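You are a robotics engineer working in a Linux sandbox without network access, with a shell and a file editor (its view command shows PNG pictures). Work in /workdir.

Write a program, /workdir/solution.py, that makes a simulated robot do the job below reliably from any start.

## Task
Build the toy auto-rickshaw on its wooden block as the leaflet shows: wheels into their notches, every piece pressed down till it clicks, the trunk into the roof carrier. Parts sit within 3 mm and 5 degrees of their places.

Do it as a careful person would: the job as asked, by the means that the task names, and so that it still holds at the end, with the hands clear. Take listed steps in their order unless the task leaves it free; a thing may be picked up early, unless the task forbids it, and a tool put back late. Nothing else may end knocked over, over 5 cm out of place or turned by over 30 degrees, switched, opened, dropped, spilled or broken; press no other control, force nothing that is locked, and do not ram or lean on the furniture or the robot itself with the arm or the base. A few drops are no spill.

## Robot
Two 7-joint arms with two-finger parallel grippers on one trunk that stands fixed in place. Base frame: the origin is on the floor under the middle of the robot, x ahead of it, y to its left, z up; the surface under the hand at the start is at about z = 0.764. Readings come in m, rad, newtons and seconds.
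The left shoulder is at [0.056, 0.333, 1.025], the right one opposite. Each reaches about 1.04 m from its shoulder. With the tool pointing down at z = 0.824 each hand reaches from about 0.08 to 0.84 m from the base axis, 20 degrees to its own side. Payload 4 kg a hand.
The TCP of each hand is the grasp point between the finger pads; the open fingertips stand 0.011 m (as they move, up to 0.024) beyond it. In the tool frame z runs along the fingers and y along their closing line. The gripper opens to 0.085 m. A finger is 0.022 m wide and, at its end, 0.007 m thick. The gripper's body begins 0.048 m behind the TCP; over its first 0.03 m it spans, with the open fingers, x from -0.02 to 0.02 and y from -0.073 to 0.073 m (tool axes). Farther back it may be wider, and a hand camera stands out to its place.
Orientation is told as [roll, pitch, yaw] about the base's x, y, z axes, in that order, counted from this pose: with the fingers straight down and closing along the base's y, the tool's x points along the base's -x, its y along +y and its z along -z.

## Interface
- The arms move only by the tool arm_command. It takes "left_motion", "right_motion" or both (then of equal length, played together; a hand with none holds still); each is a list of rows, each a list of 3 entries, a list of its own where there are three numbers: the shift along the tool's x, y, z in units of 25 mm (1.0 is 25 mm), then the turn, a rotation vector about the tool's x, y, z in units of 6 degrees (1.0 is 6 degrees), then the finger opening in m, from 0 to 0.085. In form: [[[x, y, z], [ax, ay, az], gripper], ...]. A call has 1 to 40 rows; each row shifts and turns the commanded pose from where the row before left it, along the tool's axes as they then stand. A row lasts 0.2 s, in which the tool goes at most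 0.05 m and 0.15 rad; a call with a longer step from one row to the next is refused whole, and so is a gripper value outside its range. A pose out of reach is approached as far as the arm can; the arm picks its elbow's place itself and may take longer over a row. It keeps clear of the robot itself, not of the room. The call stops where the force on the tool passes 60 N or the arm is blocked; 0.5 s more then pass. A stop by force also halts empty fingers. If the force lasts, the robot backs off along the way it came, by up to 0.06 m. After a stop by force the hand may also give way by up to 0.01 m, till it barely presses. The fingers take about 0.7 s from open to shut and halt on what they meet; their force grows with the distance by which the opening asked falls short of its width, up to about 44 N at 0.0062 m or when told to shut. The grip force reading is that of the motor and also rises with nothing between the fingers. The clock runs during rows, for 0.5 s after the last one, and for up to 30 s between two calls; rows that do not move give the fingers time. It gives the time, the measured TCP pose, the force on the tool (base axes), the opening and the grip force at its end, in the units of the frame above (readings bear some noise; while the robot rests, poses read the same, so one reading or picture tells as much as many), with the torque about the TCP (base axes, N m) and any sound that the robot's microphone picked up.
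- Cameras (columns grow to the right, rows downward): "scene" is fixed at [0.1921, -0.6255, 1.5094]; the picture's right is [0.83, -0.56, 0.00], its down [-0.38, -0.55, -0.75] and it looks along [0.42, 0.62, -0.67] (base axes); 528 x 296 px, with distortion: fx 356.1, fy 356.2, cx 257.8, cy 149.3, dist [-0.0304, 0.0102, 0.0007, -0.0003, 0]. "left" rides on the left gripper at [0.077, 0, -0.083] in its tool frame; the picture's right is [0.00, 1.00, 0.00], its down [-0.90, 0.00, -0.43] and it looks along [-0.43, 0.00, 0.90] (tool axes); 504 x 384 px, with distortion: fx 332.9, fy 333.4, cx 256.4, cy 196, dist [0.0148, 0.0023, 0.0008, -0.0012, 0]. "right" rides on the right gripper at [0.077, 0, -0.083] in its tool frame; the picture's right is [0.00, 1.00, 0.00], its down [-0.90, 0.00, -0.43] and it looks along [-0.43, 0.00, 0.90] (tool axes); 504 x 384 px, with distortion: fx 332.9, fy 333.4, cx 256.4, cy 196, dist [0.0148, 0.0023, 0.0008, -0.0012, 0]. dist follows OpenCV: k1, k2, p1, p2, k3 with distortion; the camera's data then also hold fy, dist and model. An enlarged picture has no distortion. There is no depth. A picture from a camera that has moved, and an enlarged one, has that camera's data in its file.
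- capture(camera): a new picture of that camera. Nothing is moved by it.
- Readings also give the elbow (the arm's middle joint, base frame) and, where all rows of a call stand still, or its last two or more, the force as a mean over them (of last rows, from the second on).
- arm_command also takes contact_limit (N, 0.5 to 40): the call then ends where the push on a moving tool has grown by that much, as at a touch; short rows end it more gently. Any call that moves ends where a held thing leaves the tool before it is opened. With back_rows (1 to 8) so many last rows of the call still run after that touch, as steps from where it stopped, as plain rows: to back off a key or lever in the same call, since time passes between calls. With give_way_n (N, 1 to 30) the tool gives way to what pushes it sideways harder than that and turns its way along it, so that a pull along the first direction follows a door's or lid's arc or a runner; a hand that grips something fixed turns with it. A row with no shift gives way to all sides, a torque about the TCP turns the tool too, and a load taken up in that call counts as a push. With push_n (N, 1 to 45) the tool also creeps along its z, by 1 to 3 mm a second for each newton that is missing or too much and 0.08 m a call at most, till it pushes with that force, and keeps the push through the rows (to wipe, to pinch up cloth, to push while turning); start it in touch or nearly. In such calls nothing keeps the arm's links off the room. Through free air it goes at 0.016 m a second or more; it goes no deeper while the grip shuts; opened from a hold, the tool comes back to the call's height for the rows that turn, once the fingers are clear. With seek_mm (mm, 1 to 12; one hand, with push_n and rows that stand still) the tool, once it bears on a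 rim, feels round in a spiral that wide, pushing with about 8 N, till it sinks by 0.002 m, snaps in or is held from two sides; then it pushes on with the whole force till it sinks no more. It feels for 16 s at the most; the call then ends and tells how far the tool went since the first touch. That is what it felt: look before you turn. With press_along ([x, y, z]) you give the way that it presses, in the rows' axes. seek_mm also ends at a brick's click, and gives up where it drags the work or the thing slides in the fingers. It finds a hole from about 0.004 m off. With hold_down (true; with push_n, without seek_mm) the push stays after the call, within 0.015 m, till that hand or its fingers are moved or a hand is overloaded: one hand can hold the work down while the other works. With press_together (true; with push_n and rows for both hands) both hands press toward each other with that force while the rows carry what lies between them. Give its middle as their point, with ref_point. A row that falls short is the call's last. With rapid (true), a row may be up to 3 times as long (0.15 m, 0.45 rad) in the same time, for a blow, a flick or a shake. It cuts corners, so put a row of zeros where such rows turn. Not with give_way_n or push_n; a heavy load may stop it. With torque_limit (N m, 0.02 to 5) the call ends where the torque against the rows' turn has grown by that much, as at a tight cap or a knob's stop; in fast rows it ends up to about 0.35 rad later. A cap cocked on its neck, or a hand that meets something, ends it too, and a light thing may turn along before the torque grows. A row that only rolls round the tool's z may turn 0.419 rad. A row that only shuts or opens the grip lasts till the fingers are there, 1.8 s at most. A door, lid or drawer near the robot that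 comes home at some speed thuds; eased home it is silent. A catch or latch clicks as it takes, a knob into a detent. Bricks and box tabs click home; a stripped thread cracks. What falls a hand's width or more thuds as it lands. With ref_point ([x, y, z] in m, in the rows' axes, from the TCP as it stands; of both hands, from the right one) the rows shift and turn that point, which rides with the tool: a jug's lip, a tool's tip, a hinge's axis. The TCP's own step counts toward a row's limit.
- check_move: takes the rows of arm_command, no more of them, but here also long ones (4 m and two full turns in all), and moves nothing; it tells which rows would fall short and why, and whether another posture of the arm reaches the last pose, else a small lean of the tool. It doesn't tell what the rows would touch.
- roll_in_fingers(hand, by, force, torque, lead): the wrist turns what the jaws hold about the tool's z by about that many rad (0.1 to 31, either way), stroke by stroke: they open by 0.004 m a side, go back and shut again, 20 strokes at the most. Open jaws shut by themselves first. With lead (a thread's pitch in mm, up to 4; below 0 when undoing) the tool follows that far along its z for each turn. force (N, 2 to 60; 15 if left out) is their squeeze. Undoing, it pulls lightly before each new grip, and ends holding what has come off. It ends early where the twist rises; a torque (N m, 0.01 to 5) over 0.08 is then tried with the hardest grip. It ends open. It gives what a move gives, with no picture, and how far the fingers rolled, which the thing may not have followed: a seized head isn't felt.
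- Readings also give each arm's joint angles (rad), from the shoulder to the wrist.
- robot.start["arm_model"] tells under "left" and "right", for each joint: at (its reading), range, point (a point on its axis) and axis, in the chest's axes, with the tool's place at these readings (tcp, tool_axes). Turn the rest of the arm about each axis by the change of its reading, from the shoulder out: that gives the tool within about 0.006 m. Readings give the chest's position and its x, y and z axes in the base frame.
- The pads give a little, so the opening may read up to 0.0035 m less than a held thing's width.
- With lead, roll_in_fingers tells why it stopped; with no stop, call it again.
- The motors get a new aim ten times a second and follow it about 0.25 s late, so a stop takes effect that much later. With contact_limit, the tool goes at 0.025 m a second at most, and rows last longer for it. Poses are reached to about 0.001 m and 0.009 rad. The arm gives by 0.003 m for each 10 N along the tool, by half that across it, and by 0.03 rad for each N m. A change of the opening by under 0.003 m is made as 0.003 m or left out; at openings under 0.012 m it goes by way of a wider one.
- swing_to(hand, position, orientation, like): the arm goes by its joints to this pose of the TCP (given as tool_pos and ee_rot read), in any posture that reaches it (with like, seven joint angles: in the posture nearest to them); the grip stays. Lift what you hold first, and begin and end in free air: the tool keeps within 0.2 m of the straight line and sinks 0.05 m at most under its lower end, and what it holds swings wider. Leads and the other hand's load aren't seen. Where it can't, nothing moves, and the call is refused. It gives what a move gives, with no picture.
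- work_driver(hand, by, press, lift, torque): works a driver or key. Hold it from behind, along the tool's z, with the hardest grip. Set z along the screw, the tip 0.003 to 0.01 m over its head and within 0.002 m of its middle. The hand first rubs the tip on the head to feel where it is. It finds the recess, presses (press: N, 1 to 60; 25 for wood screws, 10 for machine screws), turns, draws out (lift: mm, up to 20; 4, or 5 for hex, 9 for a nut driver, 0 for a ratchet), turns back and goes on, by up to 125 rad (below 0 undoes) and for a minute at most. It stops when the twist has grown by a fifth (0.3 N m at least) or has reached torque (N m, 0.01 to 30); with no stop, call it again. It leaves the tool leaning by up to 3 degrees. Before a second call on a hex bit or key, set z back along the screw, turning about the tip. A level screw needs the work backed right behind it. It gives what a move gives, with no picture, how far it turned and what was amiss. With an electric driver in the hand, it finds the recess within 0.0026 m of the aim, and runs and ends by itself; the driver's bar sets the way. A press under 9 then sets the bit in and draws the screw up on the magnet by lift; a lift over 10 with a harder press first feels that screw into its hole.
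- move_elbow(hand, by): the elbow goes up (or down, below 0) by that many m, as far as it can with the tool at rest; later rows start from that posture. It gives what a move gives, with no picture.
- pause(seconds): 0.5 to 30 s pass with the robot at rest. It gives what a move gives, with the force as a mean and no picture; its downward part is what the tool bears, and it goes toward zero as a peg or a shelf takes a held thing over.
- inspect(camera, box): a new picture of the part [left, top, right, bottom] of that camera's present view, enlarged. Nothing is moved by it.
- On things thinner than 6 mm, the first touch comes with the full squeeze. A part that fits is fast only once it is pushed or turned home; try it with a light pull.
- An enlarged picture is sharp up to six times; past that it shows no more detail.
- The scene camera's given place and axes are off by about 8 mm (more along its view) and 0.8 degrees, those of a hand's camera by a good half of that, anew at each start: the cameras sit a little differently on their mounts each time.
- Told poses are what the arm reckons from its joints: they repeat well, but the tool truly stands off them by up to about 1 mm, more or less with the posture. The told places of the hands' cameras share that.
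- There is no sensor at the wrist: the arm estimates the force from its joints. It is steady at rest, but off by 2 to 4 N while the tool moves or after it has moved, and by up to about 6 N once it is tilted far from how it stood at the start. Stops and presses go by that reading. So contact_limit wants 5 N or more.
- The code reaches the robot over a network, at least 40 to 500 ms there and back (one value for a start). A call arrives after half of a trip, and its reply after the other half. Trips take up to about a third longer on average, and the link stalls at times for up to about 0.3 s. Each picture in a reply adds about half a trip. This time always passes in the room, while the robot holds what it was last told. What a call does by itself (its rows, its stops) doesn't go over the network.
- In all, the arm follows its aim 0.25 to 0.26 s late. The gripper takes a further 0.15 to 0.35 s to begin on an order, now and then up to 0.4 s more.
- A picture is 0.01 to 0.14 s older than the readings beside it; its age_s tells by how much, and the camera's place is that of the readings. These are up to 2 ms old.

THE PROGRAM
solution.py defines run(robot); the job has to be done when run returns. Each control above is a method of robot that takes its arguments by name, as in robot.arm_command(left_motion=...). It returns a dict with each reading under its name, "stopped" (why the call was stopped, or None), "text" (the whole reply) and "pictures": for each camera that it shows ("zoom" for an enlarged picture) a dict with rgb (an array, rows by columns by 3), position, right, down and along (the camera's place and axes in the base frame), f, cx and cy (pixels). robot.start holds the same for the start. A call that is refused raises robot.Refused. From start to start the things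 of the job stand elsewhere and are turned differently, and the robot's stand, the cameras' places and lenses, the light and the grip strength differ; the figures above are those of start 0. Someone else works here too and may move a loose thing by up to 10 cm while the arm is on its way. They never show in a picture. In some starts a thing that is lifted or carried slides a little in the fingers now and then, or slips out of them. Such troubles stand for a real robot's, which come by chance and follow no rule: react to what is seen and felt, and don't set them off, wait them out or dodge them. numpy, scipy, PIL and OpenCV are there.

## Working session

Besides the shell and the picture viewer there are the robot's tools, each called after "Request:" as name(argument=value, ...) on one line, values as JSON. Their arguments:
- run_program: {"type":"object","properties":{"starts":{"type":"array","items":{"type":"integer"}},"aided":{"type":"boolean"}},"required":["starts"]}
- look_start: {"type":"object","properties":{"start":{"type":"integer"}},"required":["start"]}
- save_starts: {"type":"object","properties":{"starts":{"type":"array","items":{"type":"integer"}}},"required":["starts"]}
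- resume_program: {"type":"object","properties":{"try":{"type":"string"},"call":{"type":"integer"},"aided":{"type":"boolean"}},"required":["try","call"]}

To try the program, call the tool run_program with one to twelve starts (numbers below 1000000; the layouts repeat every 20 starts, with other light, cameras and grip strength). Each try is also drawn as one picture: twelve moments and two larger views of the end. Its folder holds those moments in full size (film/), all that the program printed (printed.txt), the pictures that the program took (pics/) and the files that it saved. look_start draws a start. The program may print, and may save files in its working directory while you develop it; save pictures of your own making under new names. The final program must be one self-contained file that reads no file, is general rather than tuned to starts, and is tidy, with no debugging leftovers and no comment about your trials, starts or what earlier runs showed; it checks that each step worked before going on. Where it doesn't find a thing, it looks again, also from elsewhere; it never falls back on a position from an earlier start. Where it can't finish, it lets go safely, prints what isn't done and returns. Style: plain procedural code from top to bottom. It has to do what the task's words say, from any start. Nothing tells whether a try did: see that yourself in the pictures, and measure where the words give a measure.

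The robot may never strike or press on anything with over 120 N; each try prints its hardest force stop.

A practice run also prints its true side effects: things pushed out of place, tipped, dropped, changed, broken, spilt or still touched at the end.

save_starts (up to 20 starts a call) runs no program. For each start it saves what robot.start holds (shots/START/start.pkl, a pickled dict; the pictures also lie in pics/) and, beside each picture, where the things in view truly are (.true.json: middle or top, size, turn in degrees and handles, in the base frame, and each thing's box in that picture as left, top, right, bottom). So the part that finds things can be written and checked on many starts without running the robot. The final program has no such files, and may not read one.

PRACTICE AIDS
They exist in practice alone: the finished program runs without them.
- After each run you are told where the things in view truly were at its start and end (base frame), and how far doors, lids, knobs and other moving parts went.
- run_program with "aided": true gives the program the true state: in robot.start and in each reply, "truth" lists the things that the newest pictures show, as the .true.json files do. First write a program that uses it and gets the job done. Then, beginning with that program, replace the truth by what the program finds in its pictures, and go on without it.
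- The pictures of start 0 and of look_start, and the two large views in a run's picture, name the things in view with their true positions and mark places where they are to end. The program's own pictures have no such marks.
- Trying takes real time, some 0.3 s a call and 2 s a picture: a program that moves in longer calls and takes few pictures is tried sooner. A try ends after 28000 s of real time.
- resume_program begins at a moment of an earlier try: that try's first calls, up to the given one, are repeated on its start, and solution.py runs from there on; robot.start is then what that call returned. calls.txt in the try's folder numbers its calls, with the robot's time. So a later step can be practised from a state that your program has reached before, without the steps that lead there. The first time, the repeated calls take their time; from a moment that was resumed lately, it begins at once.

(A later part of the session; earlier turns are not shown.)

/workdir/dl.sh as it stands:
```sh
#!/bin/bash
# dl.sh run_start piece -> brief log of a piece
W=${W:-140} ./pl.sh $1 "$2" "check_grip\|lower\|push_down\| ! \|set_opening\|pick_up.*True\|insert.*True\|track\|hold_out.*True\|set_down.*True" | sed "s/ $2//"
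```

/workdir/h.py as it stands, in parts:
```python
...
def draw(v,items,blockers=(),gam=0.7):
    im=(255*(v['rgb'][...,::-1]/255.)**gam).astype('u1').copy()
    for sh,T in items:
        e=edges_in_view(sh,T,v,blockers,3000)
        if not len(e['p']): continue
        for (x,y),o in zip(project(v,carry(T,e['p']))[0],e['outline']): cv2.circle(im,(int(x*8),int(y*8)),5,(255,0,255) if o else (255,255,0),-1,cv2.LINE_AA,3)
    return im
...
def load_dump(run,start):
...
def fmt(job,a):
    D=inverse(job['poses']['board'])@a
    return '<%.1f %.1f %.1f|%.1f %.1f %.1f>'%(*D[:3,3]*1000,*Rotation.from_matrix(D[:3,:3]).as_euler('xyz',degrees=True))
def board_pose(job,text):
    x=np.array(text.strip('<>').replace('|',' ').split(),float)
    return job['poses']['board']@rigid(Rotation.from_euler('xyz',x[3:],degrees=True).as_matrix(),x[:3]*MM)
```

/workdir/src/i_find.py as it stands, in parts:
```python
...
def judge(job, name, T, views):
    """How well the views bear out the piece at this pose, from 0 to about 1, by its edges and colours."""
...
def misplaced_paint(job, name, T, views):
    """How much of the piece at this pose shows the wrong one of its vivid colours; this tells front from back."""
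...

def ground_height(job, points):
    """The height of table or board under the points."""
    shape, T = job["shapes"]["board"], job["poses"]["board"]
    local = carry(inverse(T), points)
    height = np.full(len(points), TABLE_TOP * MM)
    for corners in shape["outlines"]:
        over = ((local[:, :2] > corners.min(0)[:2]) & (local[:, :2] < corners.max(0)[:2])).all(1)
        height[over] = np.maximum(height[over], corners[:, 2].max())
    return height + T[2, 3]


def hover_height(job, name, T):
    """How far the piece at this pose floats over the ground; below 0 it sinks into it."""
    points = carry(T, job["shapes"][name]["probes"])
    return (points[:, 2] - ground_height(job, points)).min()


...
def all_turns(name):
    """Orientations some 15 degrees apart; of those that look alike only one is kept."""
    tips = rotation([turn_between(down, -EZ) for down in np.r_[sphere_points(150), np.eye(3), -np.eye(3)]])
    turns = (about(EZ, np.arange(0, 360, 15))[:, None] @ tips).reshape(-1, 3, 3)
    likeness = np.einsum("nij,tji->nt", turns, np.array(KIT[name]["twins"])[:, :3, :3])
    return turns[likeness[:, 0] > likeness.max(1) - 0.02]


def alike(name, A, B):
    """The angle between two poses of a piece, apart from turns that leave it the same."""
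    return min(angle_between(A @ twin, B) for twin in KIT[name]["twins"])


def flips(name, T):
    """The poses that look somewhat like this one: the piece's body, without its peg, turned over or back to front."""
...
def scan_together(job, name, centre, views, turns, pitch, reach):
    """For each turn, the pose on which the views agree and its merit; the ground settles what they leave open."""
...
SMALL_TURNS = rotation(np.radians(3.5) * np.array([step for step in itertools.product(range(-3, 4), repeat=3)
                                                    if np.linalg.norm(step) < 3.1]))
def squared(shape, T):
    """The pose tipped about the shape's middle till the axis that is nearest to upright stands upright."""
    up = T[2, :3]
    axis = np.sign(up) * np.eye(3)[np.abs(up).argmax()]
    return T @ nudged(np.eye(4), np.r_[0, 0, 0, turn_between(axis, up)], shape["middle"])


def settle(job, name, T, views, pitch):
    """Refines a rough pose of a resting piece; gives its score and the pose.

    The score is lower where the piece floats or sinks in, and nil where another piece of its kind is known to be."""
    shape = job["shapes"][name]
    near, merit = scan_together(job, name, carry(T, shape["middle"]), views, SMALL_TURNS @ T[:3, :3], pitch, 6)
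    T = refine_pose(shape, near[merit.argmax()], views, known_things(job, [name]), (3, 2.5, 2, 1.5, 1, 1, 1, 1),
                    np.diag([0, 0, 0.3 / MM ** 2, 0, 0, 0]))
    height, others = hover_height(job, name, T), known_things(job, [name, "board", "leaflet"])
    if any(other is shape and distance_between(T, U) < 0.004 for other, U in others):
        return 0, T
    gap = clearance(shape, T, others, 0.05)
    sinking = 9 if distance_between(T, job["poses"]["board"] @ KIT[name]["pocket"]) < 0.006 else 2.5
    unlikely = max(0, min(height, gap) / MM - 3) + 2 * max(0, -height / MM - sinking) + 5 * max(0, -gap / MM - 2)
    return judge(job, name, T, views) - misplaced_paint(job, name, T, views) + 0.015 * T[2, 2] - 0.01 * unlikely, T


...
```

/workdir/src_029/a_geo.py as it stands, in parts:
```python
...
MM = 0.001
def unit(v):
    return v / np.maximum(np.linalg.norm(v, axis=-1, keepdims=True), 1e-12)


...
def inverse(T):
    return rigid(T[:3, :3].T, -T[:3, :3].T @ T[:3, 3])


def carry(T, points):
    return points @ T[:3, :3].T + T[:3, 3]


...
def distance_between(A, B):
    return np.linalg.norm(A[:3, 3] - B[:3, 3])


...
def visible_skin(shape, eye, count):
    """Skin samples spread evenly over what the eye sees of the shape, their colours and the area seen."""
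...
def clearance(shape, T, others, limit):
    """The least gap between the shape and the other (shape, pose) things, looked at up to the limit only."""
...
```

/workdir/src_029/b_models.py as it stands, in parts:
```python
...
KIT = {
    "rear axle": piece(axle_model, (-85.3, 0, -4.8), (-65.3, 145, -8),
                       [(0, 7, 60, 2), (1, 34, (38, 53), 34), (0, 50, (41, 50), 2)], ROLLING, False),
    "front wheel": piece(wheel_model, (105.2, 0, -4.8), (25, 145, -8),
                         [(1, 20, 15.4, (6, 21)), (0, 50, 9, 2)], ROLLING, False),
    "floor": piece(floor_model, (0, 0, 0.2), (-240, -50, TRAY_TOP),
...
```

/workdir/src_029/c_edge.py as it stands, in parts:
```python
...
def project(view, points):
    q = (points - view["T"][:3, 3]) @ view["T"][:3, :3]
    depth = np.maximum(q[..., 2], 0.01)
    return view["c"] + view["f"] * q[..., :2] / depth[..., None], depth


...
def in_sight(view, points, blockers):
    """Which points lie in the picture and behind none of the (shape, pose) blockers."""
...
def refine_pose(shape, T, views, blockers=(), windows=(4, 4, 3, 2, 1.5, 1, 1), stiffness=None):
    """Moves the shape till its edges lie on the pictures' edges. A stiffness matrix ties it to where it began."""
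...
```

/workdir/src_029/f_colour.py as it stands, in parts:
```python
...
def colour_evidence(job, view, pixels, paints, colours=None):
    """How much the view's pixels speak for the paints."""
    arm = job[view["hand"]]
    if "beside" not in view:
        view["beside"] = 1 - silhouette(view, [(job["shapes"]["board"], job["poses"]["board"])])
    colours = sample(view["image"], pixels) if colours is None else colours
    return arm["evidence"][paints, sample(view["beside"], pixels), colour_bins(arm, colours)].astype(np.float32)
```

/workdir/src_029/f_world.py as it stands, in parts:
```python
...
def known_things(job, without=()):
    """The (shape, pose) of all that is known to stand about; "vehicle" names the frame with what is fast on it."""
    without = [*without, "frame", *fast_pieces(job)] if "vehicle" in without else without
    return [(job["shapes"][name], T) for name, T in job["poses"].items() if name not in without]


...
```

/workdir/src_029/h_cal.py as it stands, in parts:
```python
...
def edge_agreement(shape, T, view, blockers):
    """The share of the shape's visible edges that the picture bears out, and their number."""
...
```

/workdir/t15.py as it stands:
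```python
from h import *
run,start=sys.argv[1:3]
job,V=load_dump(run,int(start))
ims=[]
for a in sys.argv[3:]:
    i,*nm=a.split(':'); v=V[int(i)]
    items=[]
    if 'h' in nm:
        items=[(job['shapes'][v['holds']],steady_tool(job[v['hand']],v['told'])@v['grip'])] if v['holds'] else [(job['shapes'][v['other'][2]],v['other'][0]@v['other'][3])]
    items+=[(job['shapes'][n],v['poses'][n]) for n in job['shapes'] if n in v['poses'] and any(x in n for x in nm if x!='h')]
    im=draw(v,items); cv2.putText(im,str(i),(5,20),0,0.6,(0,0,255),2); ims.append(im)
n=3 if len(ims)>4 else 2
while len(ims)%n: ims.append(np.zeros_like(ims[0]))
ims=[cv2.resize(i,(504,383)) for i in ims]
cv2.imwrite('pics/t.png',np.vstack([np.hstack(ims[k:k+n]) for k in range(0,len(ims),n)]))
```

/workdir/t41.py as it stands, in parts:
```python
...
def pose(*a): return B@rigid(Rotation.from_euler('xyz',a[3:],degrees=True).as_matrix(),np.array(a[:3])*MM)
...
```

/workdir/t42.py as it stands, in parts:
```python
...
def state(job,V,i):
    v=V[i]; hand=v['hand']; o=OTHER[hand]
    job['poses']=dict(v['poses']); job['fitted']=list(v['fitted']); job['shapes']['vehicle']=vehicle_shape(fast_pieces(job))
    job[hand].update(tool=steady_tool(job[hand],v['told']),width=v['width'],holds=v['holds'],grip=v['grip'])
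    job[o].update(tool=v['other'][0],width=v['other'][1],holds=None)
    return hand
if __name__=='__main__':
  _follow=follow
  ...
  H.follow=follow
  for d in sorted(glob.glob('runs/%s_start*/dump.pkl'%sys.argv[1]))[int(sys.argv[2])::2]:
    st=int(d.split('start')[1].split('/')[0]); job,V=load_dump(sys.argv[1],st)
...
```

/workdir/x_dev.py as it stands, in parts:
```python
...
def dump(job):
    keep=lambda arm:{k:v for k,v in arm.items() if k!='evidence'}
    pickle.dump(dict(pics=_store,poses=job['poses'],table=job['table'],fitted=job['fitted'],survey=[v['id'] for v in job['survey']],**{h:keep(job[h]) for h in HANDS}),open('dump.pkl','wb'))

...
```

```bash
cd /workdir && export OMP_NUM_THREADS=1 && cp -r src src_031 && python - <<'EOF'
p='src/i_find.py'; s=open(p).read()
old=s[s.index('def settle(job'):]
new='''def settle(job, name, T, views, pitch=0):
    """Refines a rough pose of a resting piece, after a scan at the pitch if one is given; gives the score and the pose.

    The score is lower where the piece floats or sinks in, and nil where another piece of its kind is known to be."""
    shape = job["shapes"][name]
    if pitch:
        near, merit = scan_together(job, name, carry(T, shape["middle"]), views, SMALL_TURNS @ T[:3, :3], pitch, 6)
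        T = near[merit.argmax()]
    T = refine_pose(shape, T, views, known_things(job, [name]), (3, 2.5, 2, 1.5, 1, 1, 1, 1),
                    np.diag([0, 0, 0.3 / MM ** 2, 0, 0, 0]))
    height, others = hover_height(job, name, T), known_things(job, [name, "board", "leaflet"])
    if any(other is shape and distance_between(T, U) < 0.004 for other, U in others):
        return 0, T
    gap = clearance(shape, T, others, 0.05)
    sinking = 9 if distance_between(T, job["poses"]["board"] @ KIT[name]["pocket"]) < 0.006 else 2.5
    unlikely = max(0, min(height, gap) / MM - 3) + 2 * max(0, -height / MM - sinking) + 5 * max(0, -gap / MM - 2)
    return judge(job, name, T, views) - misplaced_paint(job, name, T, views) + 0.015 * T[2, 2] - 0.01 * unlikely, T


def fit_anywise(job, name, centre, views, tries=6):
    """The score and the likeliest pose of the piece near the centre, in any orientation.

    The best find is also tried standing square on the ground, turned over and back to front."""
    shape, turns = job["shapes"][name], all_turns(name)
    pitch = np.clip(shape["reach"] / 16, 1.2 * MM, 5 * MM)
    poses, merit = scan_together(job, name, centre, views, turns, pitch, 7 if len(turns) > 500 else 18)
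    tried = []
    for T in poses[np.argsort(-merit)[:200]]:
        if len(tried) < tries and all(alike(name, T, U) >= 20 for U in tried):
            tried.append(T)
    best = max((settle(job, name, T, views, pitch / 2) for T in tried), key=score_of)
    best = max(best, settle(job, name, squared(shape, best[1]), views, pitch / 2), key=score_of)
    return right_way_round(job, name, best, views)


def right_way_round(job, name, fit, views):
    """Of the fit and its flips, the one that the views bear out best and that accounts for most of the paint."""
    fits = [fit] + [settle(job, name, T, views) for T in flips(name, fit[1])]
    return max(fits, key=lambda fit: fit[0] + 0.5 * paint_shown(job, name, fit[1], views))
'''
s=s.replace(old,new)
s=s.replace('''def ground_height(job, points):''','''def paint_shown(job, name, T, views):
    """The area on which the views show the paint of the piece at this pose, in shares of its mean outline."""
    shape, shown = job["shapes"][name], []
    for view in views:
        points, paints, area = visible_skin(shape, carry(inverse(T), view["T"][:3, 3]), 1000)
        evidence = colour_evidence(job, view, project(view, carry(T, points))[0], paints)
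        shown.append(area * np.mean(evidence * in_sight(view, carry(T, points), known_things(job, [name]))))
    return np.mean(shown) / (len(shape["skin"]["p"]) * shape["skin"]["area"] / 4)


def ground_height(job, points):''')
open(p,'w').write(s)
EOF
cat > t55.py <<'EOF'
# t55.py RUN parity : replay the flip stage on every successful study
from t42 import *
for d in sorted(glob.glob('runs/%s_start*/dump.pkl'%sys.argv[1]))[int(sys.argv[2])::2]:
    st=int(d.split('start')[1].split('/')[0]); job,V=load_dump(sys.argv[1],st)
    for l in open(d.replace('dump.pkl','log.txt')):
        m=re.match(r' *(\d+) +study (.*) v(\d+)\.\. True ([\d.]+) (<.*?>)',l)
        if not m: continue
        name,i=m[2],int(m[3]); state(job,V,i); job['poses'].pop(name,None)
        views=[V[k] for k in (i,i+1,i+2) if k<job['npics'] and name not in V[k]['poses'] and not V[k]['holds']]
        if len(views)<2: continue
        T=board_pose(job,m[5]); t=time.time()
        fits=[settle(job,name,U,views) for U in [T]+flips(name,T)]
        P=[paint_shown(job,name,U,views) for _,U in fits]
        tot=np.array([f[0] for f in fits])+0.5*np.array(P)
        print(st,name,'v%d'%i,m[4],m[5],' '.join('%.2f/%.2f'%(f[0],p) for f,p in zip(fits,P)),'margin %.2f'%(tot[0]-tot[1:].max() if len(tot)>1 else 9),'FLIP '+fmt(job,fits[tot.argmax()][1]) if tot.argmax() else '','%.1fs'%(time.time()-t),flush=True)
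        for k in (i,i+1,i+2): V.pop(k,None)
EOF
(python t55.py 031 0 > o0.txt 2>&1 &  python t55.py 031 1 > o1.txt 2>&1; wait); cat o0.txt o1.txt | wc -l; cat o0.txt o1.txt | awk '{for(i=1;i<=NF;i++) if($i=="margin" && $(i+1)<0.05) print}' | cut -c1-220
```

```text
336
300 passenger seat v219 0.413 <-483.0 178.8 -20.9|-128.3 84.5 -70.5> 0.41/0.75 0.27/0.69 0.40/0.93 0.40/0.63 margin -0.08 FLIP <-453.1 226.9 -20.3|-32.7 -82.9 90.5> 0.4s
300 trunk v592 0.89 <124.1 62.9 -3.2|-178.5 -8.7 97.2> 0.89/0.88 0.92/0.95 margin -0.06 FLIP <122.9 66.8 -28.9|1.5 -8.8 97.2> 0.2s
313 trunk v24 0.827 <426.7 14.3 -35.7|12.6 -2.0 97.6> 0.83/0.85 0.80/0.82 margin 0.04  0.2s
302 cowl v282 0.557 <253.8 107.9 -13.1|-51.5 86.4 168.8> 0.58/1.13 0.77/1.21 0.51/0.84 0.27/0.78 margin -0.24 FLIP <216.0 75.8 -9.9|151.7 82.8 -168.1> 0.6s
304 right door v447 0.645 <-352.6 173.9 61.4|-179.9 0.6 -0.7> 0.65/0.07 0.78/0.07 margin -0.14 FLIP <-353.4 174.2 -19.8|0.1 0.6 -0.7> 0.2s
304 right door v467 0.653 <-312.1 173.4 15.6|0.2 86.3 179.3> 0.66/0.06 0.64/0.06 margin 0.02  0.2s
304 right door v481 0.664 <-394.6 174.4 29.5|-179.6 -81.6 -0.9> 0.62/0.07 0.67/0.06 margin -0.04 FLIP <-316.3 173.7 15.3|1.2 -80.8 -1.7> 0.2s
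304 right door v488 0.716 <-313.8 173.7 17.7|15.8 -89.5 -16.4> 0.72/0.08 0.69/0.07 margin 0.03  0.2s
304 right door v502 0.65 <-351.2 174.5 63.3|180.0 2.8 -0.7> 0.64/0.07 0.76/0.07 margin -0.11 FLIP <-355.3 175.0 -16.9|0.3 3.0 -0.7> 0.2s
304 right door v530 0.62 <-393.1 175.3 18.6|-1.3 88.0 -2.2> 0.62/0.06 0.68/0.06 margin -0.06 FLIP <-313.5 174.0 19.4|174.3 89.6 -6.6> 0.2s
304 right door v537 0.73 <-353.9 175.2 -21.1|0.3 1.3 -0.6> 0.00/0.07 0.65/0.07 margin -0.65 FLIP <-352.1 174.7 59.9|180.0 1.3 -0.7> 0.2s
304 right door v544 0.726 <-349.2 175.1 -21.9|-0.4 2.7 179.3> 0.00/0.08 0.61/0.07 margin -0.60 FLIP <-353.1 174.5 58.9|179.9 2.8 179.3> 0.2s
307 cowl v274 0.666 <184.7 49.1 -18.7|0.2 0.1 -175.7> 0.67/0.46 0.41/0.35 0.48/0.43 0.76/0.58 margin -0.15 FLIP <184.7 49.1 -18.7|-0.2 -0.1 4.3> 0.5s
309 trunk v33 0.868 <422.8 -8.7 -35.2|17.8 -0.2 90.1> 0.87/0.88 0.85/0.84 margin 0.04  0.2s
311 trunk v42 0.847 <283.6 45.6 -24.7|-0.0 -0.2 -12.4> 0.85/0.94 0.84/0.88 margin 0.04  0.3s
311 windscreen v333 0.549 <66.3 88.3 8.1|-89.7 0.2 -174.6> 0.54/0.09 0.62/0.12 margin -0.09 FLIP <70.4 48.6 8.2|90.3 0.0 -173.6> 0.3s
311 windscreen v412 0.598 <45.7 -0.5 58.2|-0.0 0.4 -179.8> 0.55/0.58 0.62/0.54 margin -0.06 FLIP <45.9 -0.3 98.7|180.0 0.0 -179.3> 0.3s
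317 windscreen v678 0.408 <-122.6 11.8 56.5|0.9 -0.1 179.9> 0.35/0.14 0.32/0.25 margin -0.03 FLIP <-122.8 13.3 97.0|-178.5 0.1 -179.9> 0.3s
```

```bash
cd /workdir && export OMP_NUM_THREADS=1 && ./dl.sh 031_start300 trunk | cut -c1-170 | head -30; grep -n "def trunk_model" -A6 src/b_models.py; cat o0.txt o1.txt | grep trunk | cut -c1-150; python t15.py 031 300 592 593 594
```

```text
3407 PLAN <374.5 45.9 -25.0|0 0 0> r w54 come66 go66 tilt 0>0 tip(0 -0 12) 1s
3425 DROP <152.0 82.2 167.9|1.3 -1.3 86.0>
3427 insert -> False
3448 study v592.. True 0.89 <124.1 62.9 -3.2|-178.5 -8.7 97.2>
3448 PLAN <124.1 62.9 -3.2|-178.5 -8.7 97.2> r w54 come66 go66 tilt 47>45 tip(0 -7 12) STOP <262.1 74.7 -5.8|90.0 0 89.9> 1s
3476 move {5} at [327.1 74.5 -120.9] F [2.5 0.9 -0.4] w53.9 
3480 PLAN <262.4 74.7 -5.8|90.0 0 89.9> r w54 come66 go66 tilt 60>30 tip(0 -3 18) 1s
3519 inspect_piece v615 v616 0.81 (0 -0.7 0.2|-0.1 -0.2 -0.3) | r613 0.68(0.1 0.1 0) l614 0.71(0.2 0.9 1.1)
3519 END fitted 16 calls 1783 pics 617 real 6084
103:def trunk_model():
104-    return [box(54, 37.6, (0.3, 25.7), "blue", 1.6),
105-            *pair(lambda s: box((s * 13.7, s * 16.3), 38.4, (0, 26), "yellow", 1))], []
106-
107-
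108-BOARD_TOP, TRAY_TOP, TABLE_TOP = -33, -25, -41
109-
300 trunk v592 0.89 <124.1 62.9 -3.2|-178.5 -8.7 97.2> 0.89/0.88 0.92/0.95 margin -0.06 FLIP <122.9 66.8 -28.9|1.5 -8.8 97.2> 0.2s
303 trunk v39 0.901 <426.1 7.0 -32.2|-0.0 -18.6 167.7> 0.90/0.94 0.87/0.85 margin 0.08  0.2s
306 trunk v39 0.797 <422.9 29.4 -34.9|-16.0 0.2 -89.5> 0.79/0.87 0.78/0.80 margin 0.05  0.3s
308 trunk v36 0.756 <280.9 48.9 -24.7|0.1 0.3 -177.1> 0.76/0.82 0.73/0.75 margin 0.06  0.3s
313 trunk v24 0.827 <426.7 14.3 -35.7|12.6 -2.0 97.6> 0.83/0.85 0.80/0.82 margin 0.04  0.2s
313 trunk v465 0.871 <293.8 35.5 -24.8|0.4 -0.1 65.6> 0.87/0.98 0.84/0.91 margin 0.06  0.2s
302 trunk v454 0.809 <386.2 50.6 -24.5|-0.2 -0.3 -170.3> 0.81/1.00 0.78/0.95 margin 0.05  0.2s
307 trunk v361 0.879 <348.8 108.7 -24.9|0.9 0.0 5.6> 0.88/1.00 0.85/0.95 margin 0.06  0.2s
307 trunk v371 0.836 <67.3 94.6 -33.7|-0.9 -0.4 23.1> 0.84/0.87 0.82/0.81 margin 0.06  0.2s
307 trunk v381 0.836 <142.0 40.9 -28.2|9.3 2.9 -106.0> 0.84/0.97 0.80/0.94 margin 0.05  0.2s
309 trunk v33 0.868 <422.8 -8.7 -35.2|17.8 -0.2 90.1> 0.87/0.88 0.85/0.84 margin 0.04  0.2s
309 trunk v451 0.765 <-39.5 6.6 124.7|-1.9 0.0 172.0> 0.76/0.94 0.72/0.91 margin 0.05  0.3s
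311 trunk v42 0.847 <283.6 45.6 -24.7|-0.0 -0.2 -12.4> 0.85/0.94 0.84/0.88 margin 0.04  0.3s
317 trunk v26 0.84 <415.7 -28.8 -32.6|-26.9 0.3 -87.9> 0.84/0.88 0.82/0.81 margin 0.06  0.3s
317 trunk v573 0.867 <417.4 -24.9 -33.0|-26.3 0.1 -88.5> 0.87/0.91 0.83/0.83 margin 0.07  0.3s
```

View /workdir/pics/t.png

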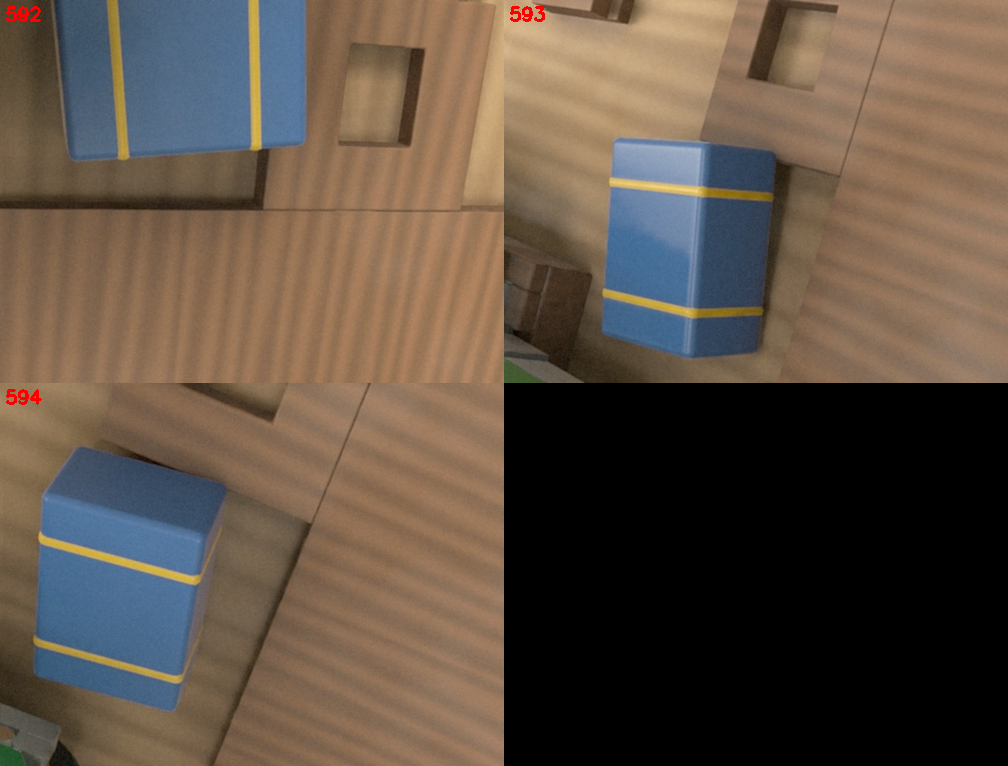

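```bash
cd /workdir && export OMP_NUM_THREADS=1 && python - <<'EOF'
p='src/i_find.py'; s=open(p).read()
s=s.replace('''    if any(other is shape and distance_between(T, U) < 0.004 for other, U in others):
''','''    if any(other is shape and np.linalg.norm(carry(T - U, shape["middle"])) < 0.01 for other, U in others):
''')
open(p,'w').write(s)
EOF
grep -n "^def carry" -A4 src/a_geo.py; ./dl.sh 031_start308 headlamp | cut -c1-170 | head -60; grep -n "def lamp_model" -A6 src/b_models.py; grep -n "headlamp" src/b_models.py; cat src/g_scan.py
```

```text
47:def carry(T, points):
48-    return points @ T[:3, :3].T + T[:3, 3]
49-
50-
51-def shifted(T, vector):
1017 PLAN <-433.9 -44.7 -33.7|-74.2 -3.1 59.1> l w23 come35 go35 tilt 29>45 tip(0 1 13) 0s
1033 DROP <-318.1 16.8 99.2|-50.7 10.3 46.7>
1034 insert -> False
1057 study v206.. False 0.036 None
1072 study v209.. True 0.716 <-341.2 84.9 -18.3|2.9 -65.8 -26.7>
1090 study right door v215.. True 0.631 <-352.1 134.9 -23.8|-18.1 -0.4 -0.5>
1090 PLAN <-341.2 84.9 -18.3|2.9 -65.8 -26.7> l w22 come30 go34 tilt 6>60 tip(-3 0 11) STOP <-220.7 180.3 -17.7|0 0 -30.4> 2s
1118 move {5} at [-318.6 180.8 -52.8] F [-2.6 -1.1 -0.2] w21.5 
1121 PLAN <-220.7 180.8 -17.7|0 0 -30.4> l w22 come34 go34 tilt 0>0 tip(2 0 3) 0s
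1134 DROP <-14.6 100.9 89.9|-0.4 0.3 -14.4>
1136 insert -> False
1157 study v227.. False 0.0254 None
1173 study v230.. False 0.271 None
1173 locate -> False
1229 study v243.. False 0.261 None
1229 locate -> False
1286 study v251.. False 0.226 None
1299 study v254.. False 0.244 None
1314 study v257.. False 0.243 None
1314 locate -> False
1314 search -> False
1335 study v263.. False 0.0569 None
1349 study v266.. False 0.374 None
1369 study v269.. False 0.174 None
1385 study v272.. False 0.0913 None
1385 locate -> False
1444 study v285.. False 0.278 None
1468 study v288.. False 0.22 None
1484 study v291.. False 0.0923 None
1484 locate -> False
1548 study v299.. False 0.08 None
1573 study v302.. False 0.264 None
1589 study v305.. False 0.358 None
1589 locate -> False
1589 search -> False
1589 END fitted 6 calls 761 pics 308 real 2676
47:def headlamp_model():
152:    "headlamp": piece(headlamp_model, (97.9, 0, 35.4), (-185, 65, TRAY_TOP),
# ---------------------------------------------------------------- searching a picture for a shape

EDGE_BINS = 8


def colour_probes(shape, eye, edges, count):
    """Points on the shape's skin and just outside its outline, the colours that they test and their signs."""
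    inside, paints, _ = visible_skin(shape, eye, count)
    outside = edges["p"] + edges["out"] * np.clip(shape["reach"] / 25, 2 * MM, 10 * MM)
    rim = np.flatnonzero(edges["outline"] & ~hidden(shape, eye, eye + (outside - eye) * 2))
    k, rim = np.arange(count) % len(inside), rim[np.linspace(0, len(rim) - 1, count).astype(int)]
    return np.r_[inside[k], outside[rim]], np.r_[paints[k], edges["colour"][rim]], np.repeat([1, -1], count)


@functools.cache
def outlooks(model):
    """What the shape shows toward each of many directions: samples of its edges and of its colours."""
    shape = shape_of(model)
    directions = sphere_points(150)
    count = int(np.clip(shape["reach"] / MM, 50, 120))
    table = []
    for eye in shape["middle"] + 0.4 * directions:
        edges = visible_edges(shape, eye)
        firm = np.flatnonzero(~edges["soft"])
        e = firm[np.linspace(0, len(firm) - 1, count).astype(int)]
        weights = np.where(edges["outline"][e], 1.0, 0.5)
        probes, paints, signs = colour_probes(shape, eye, edges, 36)
        table.append((edges["p"][e] - shape["middle"], edges["along"][e], weights / weights.sum(),
                      probes - shape["middle"], paints, signs / len(signs)))
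    return directions, *map(np.array, zip(*table))


def from_above(view, centre, pitch, half):
    """The view as a camera at the same place would show it that looks straight down, round the centre."""
    height = view["T"][2, 3] - centre[2]
    above = dict(T=rigid(POINTING_DOWN, view["T"][:3, 3]), f=height / pitch, c=np.zeros(2),
                 size=np.full(2, 2 * half + 1))
    above["c"] = half - project(above, centre)[0]
    steps = np.arange(-half, half + 1) * pitch
    ground = centre + np.stack(np.broadcast_arrays(-steps, steps[:, None], 0), -1)
    pixels, depth = project(view, ground)
    blur = 0.45 * pitch * view["f"] / height
    image = cv2.GaussianBlur(view["image"], (0, 0), np.sqrt(blur ** 2 - 0.5)) if blur > 0.8 else view["image"]
    above["image"] = sample(image, pixels)
    above["ground"], above["pixels"] = ground, pixels
    inside = ((pixels > 0) & (pixels < view["size"] - 1)).all(2)
    above["valid"] = inside & (sample(view["free"], pixels) > 0) & (depth > 0.03)
    return above


def edge_maps(above):
    """For each direction across an edge: how much such an edge stands out near each pixel."""
    gx, gy = (cv2.Sobel(above["image"], -1, *d, scale=0.25) for d in ((1, 0), (0, 1)))
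    xx, yy, xy = (gx * gx).sum(2), (gy * gy).sum(2), (gx * gy).sum(2)
    angle = np.arctan2(2 * xy, xx - yy) / 2
    strength = (xx + yy) / (xx + yy + 0.25 ** 2) * cv2.erode(above["valid"].astype(np.float32), np.ones((3, 3)))
    maps = []
    for k in range(EDGE_BINS):
        response = (strength * np.cos(angle - k * np.pi / EDGE_BINS) ** 6).astype(np.float32)
        maps.append(cv2.GaussianBlur(response, (0, 0), 1.0) - 0.7 * cv2.GaussianBlur(response, (0, 0), 5.0))
    return np.array(maps)


def gather(maps, layers, pixels, weights, reach):
    """For each hypothesis and each shift up to reach pixels, the weighted sum of the maps at its points."""
    size = maps.shape[1]
    x, y = np.clip(np.round(pixels).astype(int) - reach, 0, size - 2 * reach - 1).transpose(2, 0, 1)
    windows = np.lib.stride_tricks.sliding_window_view(maps, (2 * reach + 1,) * 2, axis=(1, 2))
    total = np.zeros((len(x),) + windows.shape[3:], np.float32)
    for k in range(x.shape[1]):
        total += windows[layers[:, k], y[:, k], x[:, k]] * weights[:, k, None, None].astype(np.float32)
    return total


def colour_maps(job, view, above, paints=np.arange(len(COLOURS))):
    return colour_evidence(job, view, above["pixels"], paints[:, None, None], above["image"]) * above["valid"]


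def scan(job, model, view, centre, turns, pitch, reach):
    """For each turn of the shape, its best pose within reach pixels of the centre and that pose's merit."""
    shape = shape_of(model)
    directions, points, along, weights, probes, paints, signs = outlooks(model)
    above = from_above(view, centre, pitch, int(1.2 * shape["reach"] / pitch) + reach + 5)
    side = (unit(view["T"][:3, 3] - centre) @ turns @ directions.T).argmax(1)
    points, along, probes = (v[side] @ turns.swapaxes(1, 2) for v in (points, along, probes))
    pixels = project(above, centre + points)[0]
    dx, dy = (project(above, centre + points + along * MM)[0] - pixels).transpose(2, 0, 1)
    layers = np.round(np.arctan2(dx, -dy) / np.pi * EDGE_BINS).astype(int) % EDGE_BINS
    merit = gather(edge_maps(above), layers, pixels, weights[side], reach)
    if "evidence" in job[view["hand"]]:
        pixels = project(above, centre + probes)[0]
        merit += 0.5 * gather(colour_maps(job, view, above), paints[side], pixels, signs[side], reach)
    best = merit.reshape(len(turns), -1).argmax(1)
    y, x = np.subtract(np.unravel_index(best, merit.shape[1:]), reach) * pitch
    poses = np.tile(np.eye(4), (len(turns), 1, 1))
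    poses[:, :3, :3] = turns
    poses[:, :3, 3] = centre + np.c_[-x, y, 0 * x] - turns @ shape["middle"]
    return poses, merit.max((1, 2))
```

```bash
cd /workdir && export OMP_NUM_THREADS=1 && ls runs/031_start308/ && grep -i "lamp" runs/031_start308/*.txt | grep -v "^runs/031_start308/log" | head -5; sed -n 47,53p src/b_models.py; cat t54.py
```

```text
base.pkl
calls.txt
ck_driver_seat.pkl
ck_floor.pkl
ck_front_wheel.pkl
ck_headlamp.pkl
ck_mudguard.pkl
ck_passenger_seat.pkl
ck_rear_axle.pkl
dump.pkl
film
film.png
log.txt
pics
printed.txt
solution.py
runs/031_start308/printed.txt:Not fitted: headlamp, handlebar, rear shell, cowl, windscreen, right door, left door, canopy, roof carrier, trunk
def headlamp_model():
    return [turned(0, [(-11.1, 5.9), (-4.1, 10.8), (8.2, 10.8)], "chrome", (0, 0, 13.9)),
            turned(0, [(8.2, 10), (10.6, 7.6), (12, 2)], "yellow", (0, 0, 13.9)),
            box(14, 14, (0, 6), "grey", 0.6), peg(10, 10, "chrome")], []


def driver_seat_model():
# t54.py RUN START x y z from to : views that show a world point, cropped
from t42 import *
out=[]
for spec in sys.argv[1:]:
    run,st,x,y,z,a,b=spec.split(','); P=np.array([x,y,z],float)
    job,V=load_dump(run,int(st)); row=[]
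    for i in range(int(a),min(int(b),job['npics'])):
        v=V[i]; state(job,V,i); px,d=project(v,P)
        if d>0 and 5<px[0]<499 and 5<px[1]<378 and v['free'][int(px[1]),int(px[0])]:
            r=int(0.045*v['f']/d); c=cv2.getRectSubPix(v['rgb'][...,::-1].copy(),(2*r,2*r),tuple(map(float,px))); c=cv2.resize(c,(150,150),interpolation=cv2.INTER_CUBIC); cv2.putText(c,str(i),(2,14),0,0.5,(0,0,255),1); row.append(c)
        V.clear()
    row=row[:10]+[np.zeros((150,150,3),'u1')]*(10-len(row)); out.append(np.hstack(row))
cv2.imwrite('pics/t.png',np.vstack(out))
```

```bash
cd /workdir && export OMP_NUM_THREADS=1 && python t15.py 031 308 224 227 230 266 267 305 >/dev/null; python -c "
from PIL import Image; im=Image.open('/workdir/pics/t.png'); print(im.size)"
```

```text
(1512, 766)
```

View /workdir/pics/t.png

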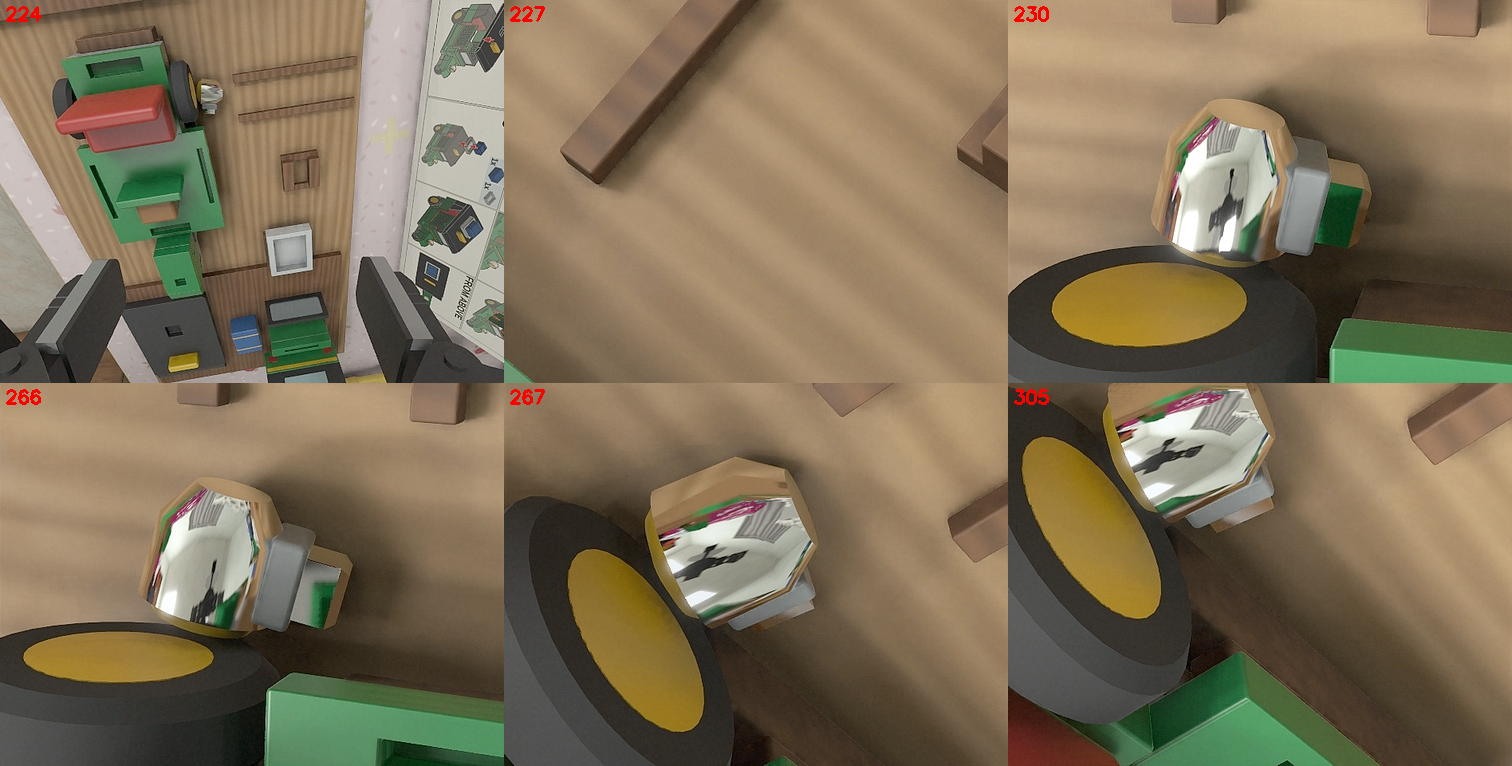

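```bash
cd /workdir && export OMP_NUM_THREADS=1 && cat > t56.py <<'EOF'
# t56.py RUN START piece view... : redo studies, draw the result
from t42 import *
def centre_of(views):
    A=0;b=0
    for v in views:
        d=unit(v['T'][:3,:3]@np.r_[(v['size']/2-v['c'])/v['f'],1]); P=np.eye(3)-np.outer(d,d); A=A+P; b=b+P@v['T'][:3,3]
    return np.linalg.solve(A,b)
if __name__=='__main__':
    run,st,name=sys.argv[1:4]; job,V=load_dump(run,int(st)); ims=[]
    for i in map(int,sys.argv[4:]):
        state(job,V,i); job['poses'].pop(name,None); views=[V[i],V[i+1],V[i+2]]; c=centre_of(views); t=time.time()
        s,T=fit_anywise(job,name,c,views,10); sh=job['shapes'][name]
        print(i,'%.2f'%s,fmt(job,T),'off %.1f'%(np.linalg.norm(carry(T,sh['middle'])-c)/MM),'judge %.2f paint %.2f hover %.1f'%(judge(job,name,T,views),misplaced_paint(job,name,T,views),hover_height(job,name,T)/MM),[round(edge_agreement(sh,T,v,known_things(job,[name]))[0],2) for v in views],'%.0fs'%(time.time()-t))
        ims+=[draw(v,[(sh,T)],known_things(job,[name])) for v in views]
    cv2.imwrite('pics/t.png',cv2.resize(np.vstack([np.hstack(ims[k:k+3]) for k in range(0,len(ims),3)]),None,None,0.8,0.8,cv2.INTER_AREA))
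EOF
python t56.py 031 308 headlamp 230 266 305
```

```text
230 0.29 <-67.4 64.0 -24.9|16.5 4.3 -108.6> off 7.3 judge 0.31 paint 0.04 hover -0.3 [np.float64(0.39), np.float64(0.35), np.float64(0.38)] 3s
266 0.37 <-65.6 63.1 -29.2|25.2 2.5 -103.8> off 1.9 judge 0.42 paint 0.02 hover -4.6 [np.float64(0.53), np.float64(0.44), np.float64(0.45)] 3s
305 0.38 <-61.0 63.4 -15.8|27.3 49.4 -166.2> off 12.0 judge 0.39 paint 0.02 hover 8.4 [np.float64(0.29), np.float64(0.49), np.float64(0.47)] 3s
```

View /workdir/pics/t.png

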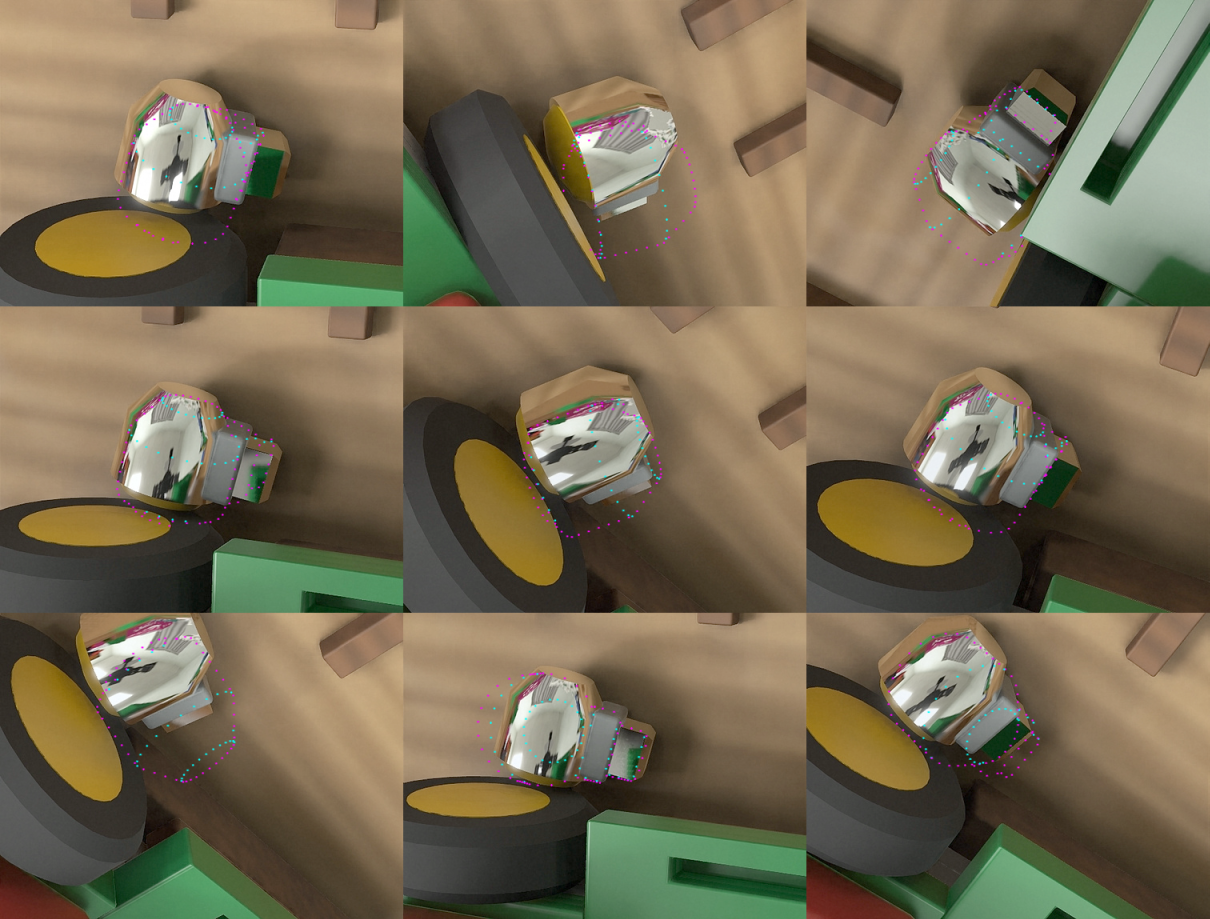

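```bash
cd /workdir && export OMP_NUM_THREADS=1 && cat > t57.py <<'EOF'
from t56 import *
run,st,name=sys.argv[1:4]; job,V=load_dump(run,int(st)); ims=[]
for i in map(int,sys.argv[4:]):
    state(job,V,i); job['poses'].pop(name,None); views=[V[i],V[i+1],V[i+2]]; c=centre_of(views); sh=job['shapes'][name]
    turns=all_turns(name); pitch = np.clip(sh["reach"] / 16, 1.2 * MM, 5 * MM)
    poses, merit = scan_together(job, name, c, views, turns, pitch, 7)
    tried=[]; t=time.time()
    for r,T in enumerate(poses[np.argsort(-merit)[:1000]]):
        if len(tried)<60 and all(alike(name,T,U)>=20 for U,_ in tried): tried.append((T,r))
    fits=[(settle(job,name,T,views,pitch/2),k,r) for k,(T,r) in enumerate(tried)]
    fits.sort(key=lambda f:-f[0][0])
    for (s,T),k,r in fits[:4]: print(i,k,r,'%.2f'%s,fmt(job,T),'hover %.1f'%(hover_height(job,name,T)/MM))
    print('%.0fs'%(time.time()-t)); T=fits[0][0][1]
    ims+=[draw(v,[(sh,T)],known_things(job,[name])) for v in views]
cv2.imwrite('pics/t.png',cv2.resize(np.vstack([np.hstack(ims[k:k+3]) for k in range(0,len(ims),3)]),None,None,0.7,0.7,cv2.INTER_AREA))
EOF
python t57.py 031 308 headlamp 230 266 305
```

```text
230 15 27 0.30 <-63.4 64.1 -22.5|2.3 36.9 152.3> hover 2.3
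230 20 32 0.29 <-68.8 63.5 -28.3|1.3 5.6 165.5> hover -3.0
230 2 2 0.29 <-67.4 64.0 -24.9|16.5 4.3 -108.6> hover -0.3
230 17 29 0.28 <-74.0 64.2 -26.3|-11.5 16.6 -17.2> hover -2.0
7s
266 57 118 0.48 <-62.2 62.3 -25.9|74.8 -2.0 -103.9> hover -0.3
266 22 33 0.40 <-70.5 58.3 -25.1|-27.9 -12.0 -34.5> hover -0.9
266 44 76 0.38 <-78.8 64.0 -16.2|-51.2 31.5 -56.2> hover 7.6
266 18 28 0.37 <-76.4 61.7 -26.0|11.7 26.8 63.2> hover -1.7
7s
305 1 1 0.38 <-61.0 63.4 -15.8|27.3 49.4 -166.2> hover 8.4
305 28 55 0.34 <-58.7 67.5 -22.5|42.0 28.0 -110.5> hover 1.2
305 16 28 0.34 <-57.3 63.1 -10.7|20.5 74.4 -172.1> hover 13.5
305 0 0 0.33 <-57.5 63.5 -12.1|41.8 69.1 -147.4> hover 12.0
9s
```

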